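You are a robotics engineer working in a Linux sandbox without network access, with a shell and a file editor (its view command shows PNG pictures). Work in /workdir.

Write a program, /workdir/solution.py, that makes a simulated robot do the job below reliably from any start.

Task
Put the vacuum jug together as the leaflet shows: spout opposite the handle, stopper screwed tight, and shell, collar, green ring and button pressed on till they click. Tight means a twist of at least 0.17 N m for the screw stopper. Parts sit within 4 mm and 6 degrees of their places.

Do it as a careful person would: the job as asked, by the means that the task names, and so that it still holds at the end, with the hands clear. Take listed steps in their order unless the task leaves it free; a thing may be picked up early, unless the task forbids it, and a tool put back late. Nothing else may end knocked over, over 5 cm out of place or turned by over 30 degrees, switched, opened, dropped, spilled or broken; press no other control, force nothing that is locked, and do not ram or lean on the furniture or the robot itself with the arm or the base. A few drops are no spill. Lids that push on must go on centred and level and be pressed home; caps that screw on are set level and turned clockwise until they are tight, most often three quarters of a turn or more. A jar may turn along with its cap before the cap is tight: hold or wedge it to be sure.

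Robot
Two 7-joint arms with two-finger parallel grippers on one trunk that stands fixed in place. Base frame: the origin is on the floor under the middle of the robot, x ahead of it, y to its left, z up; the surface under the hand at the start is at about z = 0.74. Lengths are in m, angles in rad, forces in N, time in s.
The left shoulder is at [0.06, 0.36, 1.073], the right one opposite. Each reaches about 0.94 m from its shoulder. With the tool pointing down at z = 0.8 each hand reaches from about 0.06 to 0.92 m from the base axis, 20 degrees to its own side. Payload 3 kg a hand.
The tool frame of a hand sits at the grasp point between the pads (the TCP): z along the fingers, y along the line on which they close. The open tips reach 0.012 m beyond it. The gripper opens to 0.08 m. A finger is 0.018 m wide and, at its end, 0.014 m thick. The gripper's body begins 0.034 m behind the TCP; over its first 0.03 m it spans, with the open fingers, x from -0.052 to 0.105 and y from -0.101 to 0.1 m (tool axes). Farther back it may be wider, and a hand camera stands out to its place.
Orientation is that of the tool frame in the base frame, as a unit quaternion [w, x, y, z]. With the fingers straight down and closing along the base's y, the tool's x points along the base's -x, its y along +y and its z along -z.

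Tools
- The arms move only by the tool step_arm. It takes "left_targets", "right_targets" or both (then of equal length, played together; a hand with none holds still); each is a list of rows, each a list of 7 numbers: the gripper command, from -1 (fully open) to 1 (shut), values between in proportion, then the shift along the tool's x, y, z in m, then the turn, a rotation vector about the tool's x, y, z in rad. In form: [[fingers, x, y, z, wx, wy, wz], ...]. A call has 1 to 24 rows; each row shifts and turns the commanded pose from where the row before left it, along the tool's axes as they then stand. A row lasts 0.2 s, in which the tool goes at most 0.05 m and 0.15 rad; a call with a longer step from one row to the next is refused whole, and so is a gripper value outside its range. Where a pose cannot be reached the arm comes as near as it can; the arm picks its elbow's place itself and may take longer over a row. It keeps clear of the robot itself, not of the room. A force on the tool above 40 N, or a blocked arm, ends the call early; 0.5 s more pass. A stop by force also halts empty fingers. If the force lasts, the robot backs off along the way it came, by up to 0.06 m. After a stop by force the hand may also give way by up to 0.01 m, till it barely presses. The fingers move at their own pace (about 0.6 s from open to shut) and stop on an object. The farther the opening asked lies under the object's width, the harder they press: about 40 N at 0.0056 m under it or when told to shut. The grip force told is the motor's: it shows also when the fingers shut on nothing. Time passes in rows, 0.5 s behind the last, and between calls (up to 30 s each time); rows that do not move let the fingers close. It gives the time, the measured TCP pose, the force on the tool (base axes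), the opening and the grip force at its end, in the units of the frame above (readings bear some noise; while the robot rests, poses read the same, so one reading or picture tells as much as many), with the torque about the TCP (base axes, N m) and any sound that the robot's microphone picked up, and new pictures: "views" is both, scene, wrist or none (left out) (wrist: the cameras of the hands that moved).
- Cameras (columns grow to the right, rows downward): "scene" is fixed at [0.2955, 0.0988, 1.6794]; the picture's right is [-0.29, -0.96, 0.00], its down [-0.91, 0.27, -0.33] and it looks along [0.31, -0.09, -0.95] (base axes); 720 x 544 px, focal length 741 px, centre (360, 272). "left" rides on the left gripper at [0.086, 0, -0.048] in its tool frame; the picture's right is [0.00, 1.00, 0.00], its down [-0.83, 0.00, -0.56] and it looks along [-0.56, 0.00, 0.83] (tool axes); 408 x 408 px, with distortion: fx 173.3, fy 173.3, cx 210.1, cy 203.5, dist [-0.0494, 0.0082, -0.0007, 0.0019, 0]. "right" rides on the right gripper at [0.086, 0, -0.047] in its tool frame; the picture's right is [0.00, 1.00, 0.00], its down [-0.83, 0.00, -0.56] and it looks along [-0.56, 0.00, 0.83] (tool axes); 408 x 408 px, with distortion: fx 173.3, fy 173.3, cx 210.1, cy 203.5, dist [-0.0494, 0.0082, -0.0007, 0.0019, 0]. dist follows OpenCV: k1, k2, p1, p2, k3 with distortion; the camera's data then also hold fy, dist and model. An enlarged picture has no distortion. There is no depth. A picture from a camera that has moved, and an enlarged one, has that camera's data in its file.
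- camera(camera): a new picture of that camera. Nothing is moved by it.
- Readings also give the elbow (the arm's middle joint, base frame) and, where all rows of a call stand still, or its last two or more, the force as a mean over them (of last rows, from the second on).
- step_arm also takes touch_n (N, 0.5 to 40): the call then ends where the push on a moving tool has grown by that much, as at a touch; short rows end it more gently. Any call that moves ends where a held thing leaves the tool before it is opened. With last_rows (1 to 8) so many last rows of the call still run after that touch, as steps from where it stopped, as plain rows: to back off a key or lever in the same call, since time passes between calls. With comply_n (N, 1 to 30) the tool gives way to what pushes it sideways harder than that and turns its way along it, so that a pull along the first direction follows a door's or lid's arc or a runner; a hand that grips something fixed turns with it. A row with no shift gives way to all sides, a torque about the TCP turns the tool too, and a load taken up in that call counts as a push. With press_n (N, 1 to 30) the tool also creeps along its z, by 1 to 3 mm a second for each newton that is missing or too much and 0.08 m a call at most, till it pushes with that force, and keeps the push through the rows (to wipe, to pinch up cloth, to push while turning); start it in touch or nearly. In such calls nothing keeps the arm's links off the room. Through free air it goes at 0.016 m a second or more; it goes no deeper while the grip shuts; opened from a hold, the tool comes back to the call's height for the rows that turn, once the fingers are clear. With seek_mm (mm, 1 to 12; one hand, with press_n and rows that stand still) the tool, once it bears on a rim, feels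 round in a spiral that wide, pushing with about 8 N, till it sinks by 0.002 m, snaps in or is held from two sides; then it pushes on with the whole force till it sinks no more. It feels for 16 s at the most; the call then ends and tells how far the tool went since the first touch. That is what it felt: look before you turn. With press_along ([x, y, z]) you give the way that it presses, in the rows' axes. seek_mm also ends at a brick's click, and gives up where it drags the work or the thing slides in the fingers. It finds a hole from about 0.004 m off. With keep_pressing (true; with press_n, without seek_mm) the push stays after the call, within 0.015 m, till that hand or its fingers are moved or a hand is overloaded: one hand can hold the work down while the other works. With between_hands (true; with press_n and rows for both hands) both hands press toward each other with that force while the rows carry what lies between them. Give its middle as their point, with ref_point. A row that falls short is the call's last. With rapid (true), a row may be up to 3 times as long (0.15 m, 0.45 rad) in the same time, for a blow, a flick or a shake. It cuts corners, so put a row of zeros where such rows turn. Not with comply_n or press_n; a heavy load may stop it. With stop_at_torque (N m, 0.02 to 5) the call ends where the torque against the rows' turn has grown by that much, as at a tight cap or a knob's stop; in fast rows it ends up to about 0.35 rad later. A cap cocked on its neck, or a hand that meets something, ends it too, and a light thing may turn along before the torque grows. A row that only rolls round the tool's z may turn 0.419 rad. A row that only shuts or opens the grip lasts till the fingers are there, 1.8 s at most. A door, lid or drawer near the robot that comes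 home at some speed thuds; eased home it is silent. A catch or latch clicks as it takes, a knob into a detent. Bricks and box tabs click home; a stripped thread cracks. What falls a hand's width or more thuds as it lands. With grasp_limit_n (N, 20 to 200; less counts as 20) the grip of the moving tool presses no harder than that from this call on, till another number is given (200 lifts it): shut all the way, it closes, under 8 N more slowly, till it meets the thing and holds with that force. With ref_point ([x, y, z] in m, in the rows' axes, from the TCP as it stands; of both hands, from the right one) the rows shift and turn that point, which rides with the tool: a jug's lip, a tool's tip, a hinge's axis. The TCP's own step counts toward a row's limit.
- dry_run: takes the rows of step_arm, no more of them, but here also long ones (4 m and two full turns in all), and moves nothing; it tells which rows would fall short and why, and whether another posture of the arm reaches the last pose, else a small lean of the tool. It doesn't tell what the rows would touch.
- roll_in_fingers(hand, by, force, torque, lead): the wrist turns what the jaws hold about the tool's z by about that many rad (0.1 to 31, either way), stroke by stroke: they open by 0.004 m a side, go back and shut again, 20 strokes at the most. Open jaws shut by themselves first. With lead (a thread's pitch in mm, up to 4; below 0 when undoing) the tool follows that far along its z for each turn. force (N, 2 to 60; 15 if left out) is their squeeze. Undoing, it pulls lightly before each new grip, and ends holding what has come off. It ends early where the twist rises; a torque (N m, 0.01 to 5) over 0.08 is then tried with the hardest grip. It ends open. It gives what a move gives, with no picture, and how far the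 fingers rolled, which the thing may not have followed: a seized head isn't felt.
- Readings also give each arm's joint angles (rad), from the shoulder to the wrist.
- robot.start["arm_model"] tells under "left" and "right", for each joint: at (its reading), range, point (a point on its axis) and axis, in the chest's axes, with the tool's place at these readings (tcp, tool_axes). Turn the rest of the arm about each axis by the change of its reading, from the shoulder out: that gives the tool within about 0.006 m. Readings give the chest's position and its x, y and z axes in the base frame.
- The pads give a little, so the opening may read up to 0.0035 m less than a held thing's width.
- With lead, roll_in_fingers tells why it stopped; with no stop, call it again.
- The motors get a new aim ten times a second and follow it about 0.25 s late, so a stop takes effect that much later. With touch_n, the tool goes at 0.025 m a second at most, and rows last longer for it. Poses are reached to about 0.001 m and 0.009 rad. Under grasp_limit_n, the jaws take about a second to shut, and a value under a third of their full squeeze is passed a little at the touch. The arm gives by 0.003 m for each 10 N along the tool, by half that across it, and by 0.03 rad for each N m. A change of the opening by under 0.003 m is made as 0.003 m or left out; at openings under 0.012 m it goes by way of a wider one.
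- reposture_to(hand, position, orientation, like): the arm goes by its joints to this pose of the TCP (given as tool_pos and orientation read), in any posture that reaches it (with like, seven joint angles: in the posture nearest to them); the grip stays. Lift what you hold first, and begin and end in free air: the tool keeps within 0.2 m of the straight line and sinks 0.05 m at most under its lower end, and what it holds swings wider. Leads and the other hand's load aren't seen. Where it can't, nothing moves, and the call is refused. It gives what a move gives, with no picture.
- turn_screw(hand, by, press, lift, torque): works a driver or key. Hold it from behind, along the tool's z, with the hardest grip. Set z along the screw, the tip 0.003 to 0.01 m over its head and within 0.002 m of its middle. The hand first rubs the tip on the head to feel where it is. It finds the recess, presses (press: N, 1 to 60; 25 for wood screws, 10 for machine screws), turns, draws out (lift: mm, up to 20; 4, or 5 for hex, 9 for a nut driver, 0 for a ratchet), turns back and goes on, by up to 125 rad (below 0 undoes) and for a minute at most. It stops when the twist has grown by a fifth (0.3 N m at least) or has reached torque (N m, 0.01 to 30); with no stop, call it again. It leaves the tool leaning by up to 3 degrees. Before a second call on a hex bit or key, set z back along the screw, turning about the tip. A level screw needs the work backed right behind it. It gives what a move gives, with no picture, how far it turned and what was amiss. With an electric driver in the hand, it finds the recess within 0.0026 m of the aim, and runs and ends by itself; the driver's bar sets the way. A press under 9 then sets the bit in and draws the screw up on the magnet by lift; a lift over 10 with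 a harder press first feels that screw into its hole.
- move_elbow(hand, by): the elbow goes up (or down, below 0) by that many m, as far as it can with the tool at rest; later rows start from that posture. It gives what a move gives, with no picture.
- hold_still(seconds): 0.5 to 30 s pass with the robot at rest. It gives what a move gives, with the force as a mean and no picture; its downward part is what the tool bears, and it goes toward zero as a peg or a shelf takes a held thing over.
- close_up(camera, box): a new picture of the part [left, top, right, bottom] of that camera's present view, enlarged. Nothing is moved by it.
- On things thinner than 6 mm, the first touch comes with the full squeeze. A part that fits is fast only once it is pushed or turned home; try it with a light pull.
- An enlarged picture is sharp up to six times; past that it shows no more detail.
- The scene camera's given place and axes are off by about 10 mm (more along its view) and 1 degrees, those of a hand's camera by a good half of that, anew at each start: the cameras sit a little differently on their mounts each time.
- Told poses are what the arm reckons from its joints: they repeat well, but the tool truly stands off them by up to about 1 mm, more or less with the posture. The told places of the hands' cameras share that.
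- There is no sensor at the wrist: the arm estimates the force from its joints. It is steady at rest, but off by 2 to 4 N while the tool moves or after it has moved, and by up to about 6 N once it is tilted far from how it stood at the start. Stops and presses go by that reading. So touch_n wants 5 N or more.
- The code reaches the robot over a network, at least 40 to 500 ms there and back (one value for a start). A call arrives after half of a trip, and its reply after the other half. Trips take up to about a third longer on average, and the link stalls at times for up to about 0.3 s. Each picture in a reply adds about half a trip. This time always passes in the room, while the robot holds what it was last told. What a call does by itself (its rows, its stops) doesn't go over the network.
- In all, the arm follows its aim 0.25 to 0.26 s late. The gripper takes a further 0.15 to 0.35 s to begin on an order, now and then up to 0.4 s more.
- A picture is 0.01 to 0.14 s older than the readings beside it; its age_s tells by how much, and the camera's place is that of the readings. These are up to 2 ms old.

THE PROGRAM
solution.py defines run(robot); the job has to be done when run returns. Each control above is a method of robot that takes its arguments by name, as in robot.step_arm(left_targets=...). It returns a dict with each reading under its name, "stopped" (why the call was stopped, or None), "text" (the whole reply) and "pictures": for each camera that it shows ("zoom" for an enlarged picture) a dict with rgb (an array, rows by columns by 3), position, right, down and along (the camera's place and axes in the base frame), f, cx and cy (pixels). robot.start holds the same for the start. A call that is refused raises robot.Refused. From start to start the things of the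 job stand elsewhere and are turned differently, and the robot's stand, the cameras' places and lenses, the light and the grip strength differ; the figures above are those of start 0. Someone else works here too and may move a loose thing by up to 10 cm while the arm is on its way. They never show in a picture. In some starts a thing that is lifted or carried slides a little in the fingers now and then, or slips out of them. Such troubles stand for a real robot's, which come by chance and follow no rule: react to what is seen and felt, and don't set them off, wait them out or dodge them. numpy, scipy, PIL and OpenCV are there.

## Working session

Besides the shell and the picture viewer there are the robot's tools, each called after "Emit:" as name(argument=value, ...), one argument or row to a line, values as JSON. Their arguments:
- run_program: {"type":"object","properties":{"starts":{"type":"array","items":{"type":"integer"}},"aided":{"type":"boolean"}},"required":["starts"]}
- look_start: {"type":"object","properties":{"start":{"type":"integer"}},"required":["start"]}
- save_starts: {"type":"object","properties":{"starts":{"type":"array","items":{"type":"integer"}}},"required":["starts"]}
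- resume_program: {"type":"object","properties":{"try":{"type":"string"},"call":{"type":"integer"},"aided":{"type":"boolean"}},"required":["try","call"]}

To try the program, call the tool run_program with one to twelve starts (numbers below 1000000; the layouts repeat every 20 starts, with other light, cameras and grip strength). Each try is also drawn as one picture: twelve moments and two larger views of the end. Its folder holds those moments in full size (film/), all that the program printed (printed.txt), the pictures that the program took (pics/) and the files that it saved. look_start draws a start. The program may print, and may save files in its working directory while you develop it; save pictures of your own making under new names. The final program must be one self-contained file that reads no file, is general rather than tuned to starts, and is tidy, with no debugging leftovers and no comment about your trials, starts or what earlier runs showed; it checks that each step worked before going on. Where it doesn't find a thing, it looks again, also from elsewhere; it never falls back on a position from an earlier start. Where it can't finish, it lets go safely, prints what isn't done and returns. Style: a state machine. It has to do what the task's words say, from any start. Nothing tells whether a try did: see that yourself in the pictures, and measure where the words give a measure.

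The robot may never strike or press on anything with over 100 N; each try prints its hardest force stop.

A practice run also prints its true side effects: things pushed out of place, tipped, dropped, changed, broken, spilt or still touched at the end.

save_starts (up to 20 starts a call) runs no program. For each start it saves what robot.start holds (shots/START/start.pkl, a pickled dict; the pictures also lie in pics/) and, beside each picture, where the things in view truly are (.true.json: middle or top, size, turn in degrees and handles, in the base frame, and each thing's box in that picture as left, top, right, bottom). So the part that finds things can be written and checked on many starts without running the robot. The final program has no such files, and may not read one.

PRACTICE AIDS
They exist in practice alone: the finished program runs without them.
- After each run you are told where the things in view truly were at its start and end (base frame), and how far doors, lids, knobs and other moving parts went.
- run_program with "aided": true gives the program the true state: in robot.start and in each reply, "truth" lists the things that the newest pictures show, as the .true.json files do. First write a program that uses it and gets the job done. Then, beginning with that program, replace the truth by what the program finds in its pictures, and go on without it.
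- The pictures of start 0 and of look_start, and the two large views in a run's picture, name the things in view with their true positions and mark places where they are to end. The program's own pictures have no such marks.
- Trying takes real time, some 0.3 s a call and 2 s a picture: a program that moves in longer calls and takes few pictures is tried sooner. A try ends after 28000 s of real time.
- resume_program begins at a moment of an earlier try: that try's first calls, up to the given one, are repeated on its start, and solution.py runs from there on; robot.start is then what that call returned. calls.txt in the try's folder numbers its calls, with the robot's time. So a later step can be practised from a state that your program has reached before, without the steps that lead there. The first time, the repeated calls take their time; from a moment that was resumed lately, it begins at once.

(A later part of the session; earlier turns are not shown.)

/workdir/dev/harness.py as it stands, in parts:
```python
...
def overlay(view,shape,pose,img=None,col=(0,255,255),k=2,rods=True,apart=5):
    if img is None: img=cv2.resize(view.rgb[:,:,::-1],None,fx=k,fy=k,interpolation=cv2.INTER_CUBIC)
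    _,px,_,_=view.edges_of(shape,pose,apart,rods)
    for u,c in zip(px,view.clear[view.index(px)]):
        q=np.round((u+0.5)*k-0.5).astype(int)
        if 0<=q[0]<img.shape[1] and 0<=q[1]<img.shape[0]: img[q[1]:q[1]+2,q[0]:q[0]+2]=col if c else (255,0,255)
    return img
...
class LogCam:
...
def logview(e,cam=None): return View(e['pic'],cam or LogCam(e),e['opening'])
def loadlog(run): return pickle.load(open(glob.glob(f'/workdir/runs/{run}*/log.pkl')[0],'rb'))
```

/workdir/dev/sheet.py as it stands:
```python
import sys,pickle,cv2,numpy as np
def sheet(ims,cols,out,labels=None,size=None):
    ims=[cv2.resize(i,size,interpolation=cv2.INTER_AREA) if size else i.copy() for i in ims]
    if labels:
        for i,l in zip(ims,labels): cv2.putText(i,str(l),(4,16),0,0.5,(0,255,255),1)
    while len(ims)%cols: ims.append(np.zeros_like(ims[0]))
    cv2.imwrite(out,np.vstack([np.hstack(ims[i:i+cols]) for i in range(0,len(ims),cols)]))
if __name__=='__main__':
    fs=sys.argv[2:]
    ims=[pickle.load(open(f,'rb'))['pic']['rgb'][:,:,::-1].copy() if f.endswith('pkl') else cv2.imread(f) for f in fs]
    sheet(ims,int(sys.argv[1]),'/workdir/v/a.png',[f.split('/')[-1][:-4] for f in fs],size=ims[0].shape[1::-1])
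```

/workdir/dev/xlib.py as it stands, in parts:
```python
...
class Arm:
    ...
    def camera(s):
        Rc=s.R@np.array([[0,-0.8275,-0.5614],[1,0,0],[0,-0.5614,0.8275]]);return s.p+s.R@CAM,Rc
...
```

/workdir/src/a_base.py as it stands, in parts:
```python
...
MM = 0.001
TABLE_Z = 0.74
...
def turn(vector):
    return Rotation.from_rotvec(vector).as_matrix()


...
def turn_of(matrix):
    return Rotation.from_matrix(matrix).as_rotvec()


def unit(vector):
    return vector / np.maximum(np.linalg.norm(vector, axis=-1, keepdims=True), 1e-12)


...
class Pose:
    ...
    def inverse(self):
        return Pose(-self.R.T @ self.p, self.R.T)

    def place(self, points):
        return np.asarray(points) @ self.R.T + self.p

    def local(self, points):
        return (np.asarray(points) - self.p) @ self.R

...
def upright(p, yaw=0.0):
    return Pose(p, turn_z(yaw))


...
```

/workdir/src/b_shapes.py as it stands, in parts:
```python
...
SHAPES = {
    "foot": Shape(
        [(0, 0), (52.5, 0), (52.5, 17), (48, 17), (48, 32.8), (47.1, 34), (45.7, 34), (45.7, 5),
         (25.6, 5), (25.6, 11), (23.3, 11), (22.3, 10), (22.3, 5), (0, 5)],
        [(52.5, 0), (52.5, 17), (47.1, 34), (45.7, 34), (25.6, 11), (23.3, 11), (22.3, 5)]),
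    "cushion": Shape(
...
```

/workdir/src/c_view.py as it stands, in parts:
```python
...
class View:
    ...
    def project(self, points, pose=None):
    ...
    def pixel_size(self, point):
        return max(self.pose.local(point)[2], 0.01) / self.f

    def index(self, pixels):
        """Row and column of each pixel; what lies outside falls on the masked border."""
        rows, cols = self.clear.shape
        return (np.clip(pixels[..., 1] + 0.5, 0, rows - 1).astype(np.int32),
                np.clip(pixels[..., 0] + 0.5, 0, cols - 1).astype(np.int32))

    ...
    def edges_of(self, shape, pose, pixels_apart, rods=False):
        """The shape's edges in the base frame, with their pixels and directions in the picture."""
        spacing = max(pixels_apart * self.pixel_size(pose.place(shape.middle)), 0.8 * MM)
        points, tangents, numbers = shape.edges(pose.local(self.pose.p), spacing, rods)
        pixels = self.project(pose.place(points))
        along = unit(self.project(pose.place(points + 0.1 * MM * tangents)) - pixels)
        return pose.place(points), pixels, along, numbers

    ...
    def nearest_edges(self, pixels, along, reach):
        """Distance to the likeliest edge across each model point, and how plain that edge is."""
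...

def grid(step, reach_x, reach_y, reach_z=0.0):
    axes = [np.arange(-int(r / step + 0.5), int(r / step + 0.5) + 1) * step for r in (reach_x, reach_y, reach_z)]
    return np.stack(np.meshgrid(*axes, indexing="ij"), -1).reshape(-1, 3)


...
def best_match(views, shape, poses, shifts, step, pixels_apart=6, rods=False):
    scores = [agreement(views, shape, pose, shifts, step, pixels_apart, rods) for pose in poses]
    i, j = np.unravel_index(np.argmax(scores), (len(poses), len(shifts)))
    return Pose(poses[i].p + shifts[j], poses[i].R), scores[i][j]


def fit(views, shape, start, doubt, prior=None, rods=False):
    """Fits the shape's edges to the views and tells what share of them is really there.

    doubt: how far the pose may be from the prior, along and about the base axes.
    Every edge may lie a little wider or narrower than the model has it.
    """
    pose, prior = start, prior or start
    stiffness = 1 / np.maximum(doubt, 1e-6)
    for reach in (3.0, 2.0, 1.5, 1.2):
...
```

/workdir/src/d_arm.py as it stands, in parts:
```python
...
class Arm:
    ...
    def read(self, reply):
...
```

View /workdir/v/a.png

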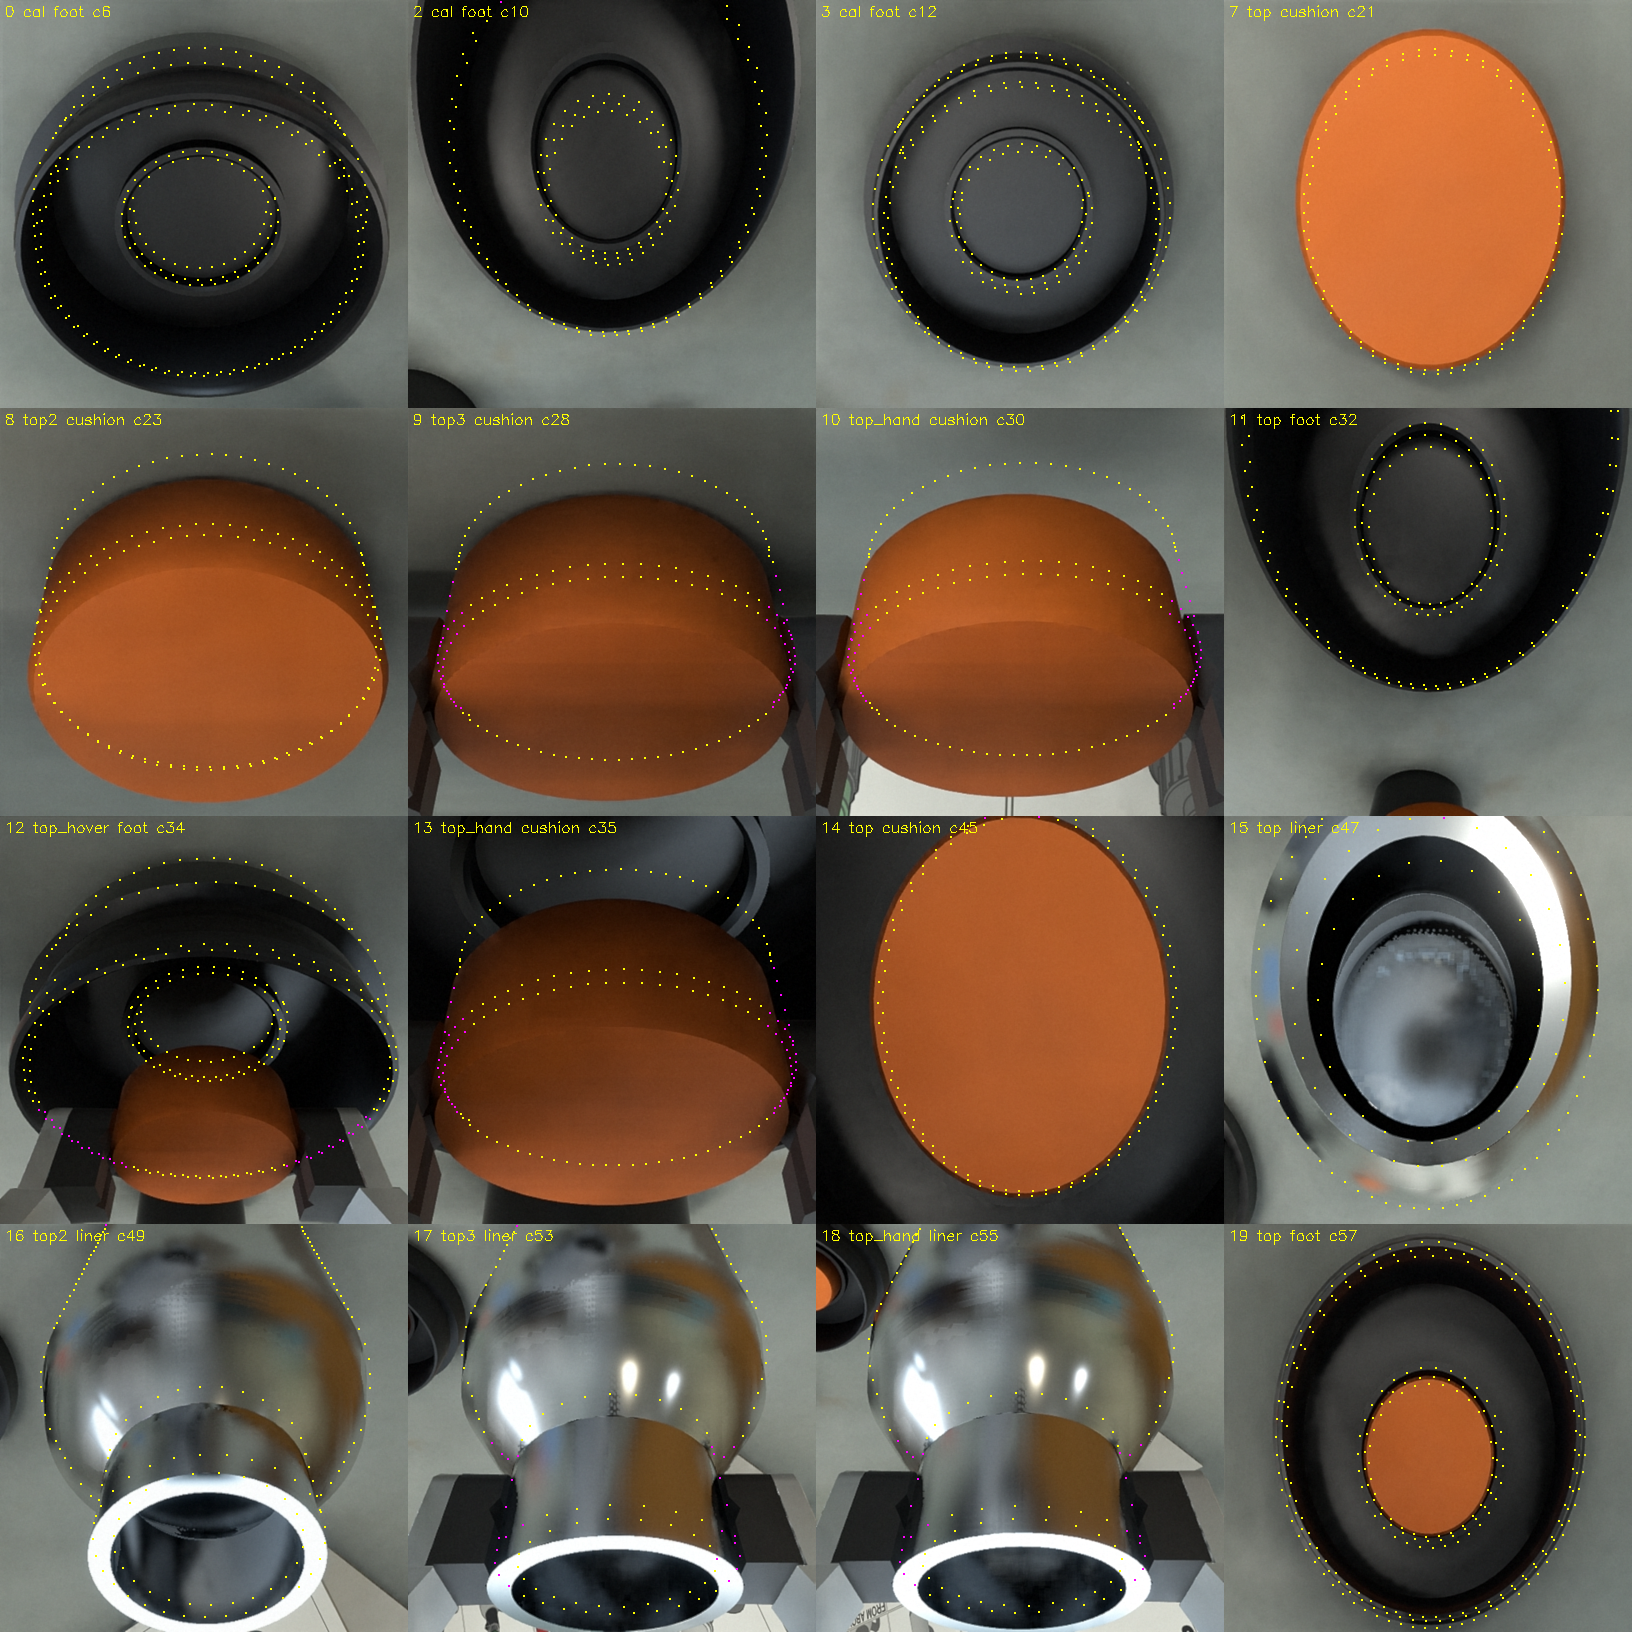

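```bash
cd /workdir; python3 - <<'E'
s=open('src/c_view.py').read()
s=s.replace('''def fit(views,''','''def home_in(views, shape, pose, reach, axes=np.eye(3), rods=False):
    """Shifts the shape, by up to reach along each of the axes, to where its edges show best."""
    step = np.asarray(reach, float) / 6
    finest = 2 * min(view.pixel_size(pose.place(shape.middle)) for view in views)
    step = np.maximum(step, min(finest, step.max()))
    while True:
        pose, _ = best_match(views, shape, [pose], grid(step, reach) @ axes.T, step.min(), 14, rods)
        if step.min() < 1.5 * finest:
            return pose
        reach, step = np.minimum(1.5 * step, reach), step / 2


def fit(views,''')
s=s.replace('''def grid(step, reach_x, reach_y, reach_z=0.0):
    axes = [np.arange(-int(r / step + 0.5), int(r / step + 0.5) + 1) * step for r in (reach_x, reach_y, reach_z)]
    return np.stack(np.meshgrid(*axes, indexing="ij"), -1).reshape(-1, 3)
''','''def grid(step, reach):
    counts = np.round(np.asarray(reach) / step).astype(int)
    return np.stack(np.meshgrid(*(np.arange(-n, n + 1) for n in counts), indexing="ij"), -1).reshape(-1, 3) * step
''')
s=s.replace('''    step = np.asarray(reach, float) / 6
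    finest = 2 * min(view.pixel_size(pose.place(shape.middle)) for view in views)
    step = np.maximum(step, min(finest, step.max()))
    while True:
        pose, _ = best_match(views, shape, [pose], grid(step, reach) @ axes.T, step.min(), 14, rods)
        if step.min() < 1.5 * finest:
            return pose
        reach, step = np.minimum(1.5 * step, reach), step / 2
''','''    finest = 2 * min(view.pixel_size(pose.place(shape.middle)) for view in views)
    step = max(max(reach) / 8, finest)
    while True:
        pose, _ = best_match(views, shape, [pose], grid(step, reach) @ axes.T, step, 14, rods)
        if step < 1.5 * finest:
            return pose
        reach, step = np.minimum(2 * step, reach), step / 2
''')
s+='''

def doubt(level, height, tilt=0.0, spin=0.0):
    return np.array([level, level, height, tilt, tilt, spin])


def calibrate(camera, views, foot):
    """Corrects the camera's place on the hand so that all its views show the foot in one place.

    Returns that place and the share of the views that agree on it.
    """
    shape = SHAPES["foot"]
    for reach, tilt in ((0.028, 0.015), (0.006, 0.004), (0.001, 0.001)):
        found = [fit([view], shape, home_in([view], shape, foot, [reach] * 3), doubt(reach, reach, tilt))
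                 for view in views]
        rays = np.array([view.pose.local(pose.place(shape.middle)) for view, (pose, _) in zip(views, found)])
        weights = np.array([quality for _, quality in found]) ** 2 / (0.1 * MM + reach / 30)

        def misses(x):
            fix, middle = Pose(x[:3], turn(x[3:6])), [x[6], x[7], TABLE_Z + shape.middle[2]]
            miss = np.array([(view.told @ fix).local(middle) for view in views]) - rays
            return miss - 0.9 * (miss * unit(rays)).sum(1, keepdims=True) * unit(rays)

        x = least_squares(lambda x: np.r_[x[:6] / 0.012, (misses(x) * weights[:, None]).ravel()],
                          np.r_[camera.fix.p, turn_of(camera.fix.R), foot.p[:2]], x_scale=MM, loss="soft_l1").x
        camera.fix, foot = Pose(x[:3], turn(x[3:6])), upright([x[6], x[7], TABLE_Z])
    return foot, np.linalg.norm(misses(x), axis=1), np.array([quality for _, quality in found])
'''
open('src/c_view.py','w').write(s)
E
cat > dev/t7.py <<'E'
from harness import *
for run in sys.argv[1:]:
    L=loadlog(run);cal=[e for e in L if e['tag']=='cal' and e['hand']==L[0]['hand']];cam=LogCam(cal[0]);vs=[logview(e,cam) for e in cal];t0=time.time()
    foot,miss,q=calibrate(cam,vs,Pose(*cal[0]['pose']))
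    print(run,cam.fix.p*1e3,turn_of(cam.fix.R)*1e3,(foot.p-cal[0]['pose'][0])*1e3,miss*1e3,q,time.time()-t0)
    for e in L[len(cal):]:
        v=logview(e,cam);sh=SHAPES[e['name']];P=Pose(*e['pose'])
        P1=home_in([v],sh,P,[.004,.004,.004]);P2,q=fit([v],sh,P1,doubt(.002,.002,0.01))
        print('  ',e['tag'],e['name'],P2.p*1e3,turn_of(P2.R@P.R.T)*1e3,round(q,2))
E
cd dev; python3 t7.py 011_start5 011_start1 011_start6
```

```text
011_start5 [-0.42  -2.972 16.971] [1.771 0.554 2.835] [-0.701 -0.357  0.   ] [0.094 0.198 0.072 0.093 0.165 0.079 0.104] [0.872 0.747 0.872 0.871 0.88  0.827 0.957] 3.5756962299346924
   top cushion [621.438  72.578 739.517] [ 1.131 -1.854  0.   ] 0.98
   top2 cushion [621.421  72.696 739.951] [-0.427  0.226  0.   ] 0.7
   top3 cushion [623.452  72.785 739.182] [  1.495 -11.847   0.001] 0.65
   top_hand cushion [623.129  72.849 778.412] [  2.196 -13.481   0.   ] 0.62
   top foot [490.511  86.753 739.695] [-1.429 -3.205  0.   ] 0.93
   top_hover foot [490.435  86.262 739.837] [-0.235 -1.965 -0.   ] 0.6
   top_hand cushion [491.719  84.141 770.416] [-11.035  -5.819  -0.006] 0.52
   top cushion [491.065  85.671 744.69 ] [-3.643 -3.575  0.   ] 0.96
   top liner [519.833 233.901 739.676] [ -7.241 -15.088  -0.002] 0.48
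   top2 liner [517.401 234.489 739.984] [-2.064  0.201 -0.   ] 0.63
   top3 liner [517.996 234.952 739.796] [ 1.965 -1.742  0.   ] 0.55
   top_hand liner [517.949 234.883 779.318] [-0.326 -2.91   0.   ] 0.58
   top foot [490.688  86.543 739.01 ] [-5.346 -1.551  0.   ] 0.81
   top_hover foot [490.575  86.476 739.434] [-0.409  0.09   0.   ] 0.44
   top_hand liner [489.723  87.389 793.957] [0.221 3.167 0.   ] 0.62
   top liner [490.436  84.277 760.538] [-12.06    9.473  -0.006] 0.52
011_start1 [-0.322 -1.504  7.756] [ 3.278 -8.248 -5.647] [-0.235 -0.156  0.   ] [0.11  0.139 0.046 0.15  0.125 0.139 0.106] [0.845 0.717 0.877 0.826 0.806 0.825 0.906] 3.2378804683685303
   top cushion [528.874  83.262 739.538] [-3.24  -7.643  0.003] 0.98
   top2 cushion [528.538  83.225 739.872] [ 2.257 -2.713  0.001] 0.61
   top3 cushion [526.689  83.822 739.12 ] [ 6.628 10.616  0.001] 0.62
   top_hand cushion [527.065  83.957 779.069] [16.511 -1.954  0.004] 0.64
   top foot [323.745 -55.429 739.839] [-3.55   0.074 -0.   ] 0.87
   top_hover foot [323.766 -55.497 739.606] [ 3.67   0.294 -0.   ] 0.57
   top_hand cushion [324.839 -55.358 766.584] [-7.227  6.206  0.001] 0.58
   top cushion [322.26  -54.099 744.966] [-4.873 -6.697  0.003] 0.93
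   top liner [596.71  241.527 735.907] [11.72  13.182  0.   ] 0.63
   top2 liner [598.803 239.763 739.546] [-0.635 -1.526  0.   ] 0.62
   top3 liner [598.667 240.195 739.759] [ 0.729  1.399 -0.   ] 0.59
   top_hand liner [597.79  240.395 779.853] [ 0.643 -1.288 -0.   ] 0.6
   top foot [322.911 -54.279 739.208] [-0.217  0.707  0.   ] 0.82
   top_hover foot [322.612 -54.791 739.247] [-0.299  3.601 -0.001] 0.44
   top_hand liner [323.524 -55.042 793.733] [ 0.03  -1.369  0.   ] 0.52
   top liner [322.516 -56.543 756.377] [-14.071   3.484  -0.001] 0.59
011_start6 [2.738 3.592 1.305] [5.08  4.898 3.099] [1.209 1.603 0.   ] [0.171 0.178 0.088 0.151 0.175 0.17  0.139] [0.775 0.681 0.793 0.814 0.785 0.727 0.89 ] 2.872947931289673
```

```bash
cd /workdir; python3 - <<'E'
s=open('src/c_view.py').read()
a=s.index('def fit(views');b=s.index('def doubt(')
s=s[:a]+'''def fit(views, shape, start, doubt, frame=None, rods=False):
    """Fits the shape's edges to the views and tells what share of them is really there.

    doubt: how far the pose may be from the start, along and about the axes of the frame.
    Every edge may lie a little wider or narrower than the model has it.
    """
    frame = frame or Pose(start.p)
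    pose, twist = start, np.zeros(6)
    for reach in (3.0, 2.0, 1.5, 1.2):
        slopes, gaps, plain, groups, slop = [], [], [], [], []
        for view in views:
            points, pixels, along, numbers = view.edges_of(shape, pose, 5, rods)
            keep = view.clear[view.index(pixels)] > 0
            if keep.sum() < 10:
                continue
            points, pixels, along = points[keep], pixels[keep], along[keep]
            normals, gap, strength = view.nearest_edges(pixels, along, reach)
            moves = [*frame.R.T, *(np.cross(axis, points - frame.p) for axis in frame.R.T)]
            slopes.append(np.array([((view.project(points + 1e-5 * move) - pixels) * normals).sum(1) / 1e-5
                                    for move in moves]).T)
            gaps.append(gap)
            plain.append(strength)
            _, group = np.unique(numbers[keep], return_inverse=True)
            groups.append(group + len(slop))
            slop += [0.2 + 0.05 * MM / view.pixel_size(pose.p)] * (group.max() + 1)
        if not gaps:
            return start, 0.0
        gaps, plain = np.concatenate(gaps), np.concatenate(plain)
        design = np.hstack([np.vstack(slopes), np.eye(len(slop))[np.concatenate(groups)]])
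        ridge = 1 / np.maximum(np.r_[doubt, slop], 1e-6) ** 2
        left = gaps
        for scale in (reach, reach / 2, 0.6, 0.6):
            weight = plain ** 2 / (1 + (left / scale) ** 2) ** 2 / 0.6 ** 2
            change = np.linalg.solve(design.T @ (design * weight[:, None]) + np.diag(ridge),
                                     design.T @ (weight * gaps) - ridge * np.r_[twist, np.zeros(len(slop))])
            left = gaps - design @ change
        twist += change[:6]
        pose = frame @ Pose(twist[:3], turn(twist[3:])) @ frame.inverse() @ start
    return pose, float(np.mean((plain > 0.45) * np.exp(-(left / 0.9) ** 2)))


'''+s[b:]
open('src/c_view.py','w').write(s)
E
cat > dev/t8.py <<'E'
from harness import *
L=loadlog('011_start5');cal=L[:7];cam=LogCam(cal[0]);vs=[logview(e,cam) for e in cal];calibrate(cam,vs,Pose(*cal[0]['pose']))
sh=SHAPES['liner'];v1,v2,v3=[logview(L[i],cam) for i in (15,16,17)]
P=home_in([v1,v2],sh,Pose(*L[15]['pose']),[.004,.004,0]);P,q=fit([v1,v2],sh,P,doubt(.002,.001));print(P.p,q)
sh2=SHAPES['cushion'];w1,w2,w3=[logview(L[i],cam) for i in (7,8,9)]
Q=home_in([w1,w2],sh2,Pose(*L[7]['pose']),[.004,.004,0]);Q,q=fit([w1,w2],sh2,Q,doubt(.002,.001));print(Q.p,q)
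sheet([overlay(v,sh,P,k=2,apart=10) for v in (v1,v2)]+[overlay(v,sh2,Q,k=2,apart=10) for v in (w2,w3)],2,'../v/a.png')
E
cd dev; python3 t8.py
```

```text
[0.517 0.235 0.74 ] 0.44945402908483084
[0.621 0.073 0.74 ] 0.7422196757082523
```

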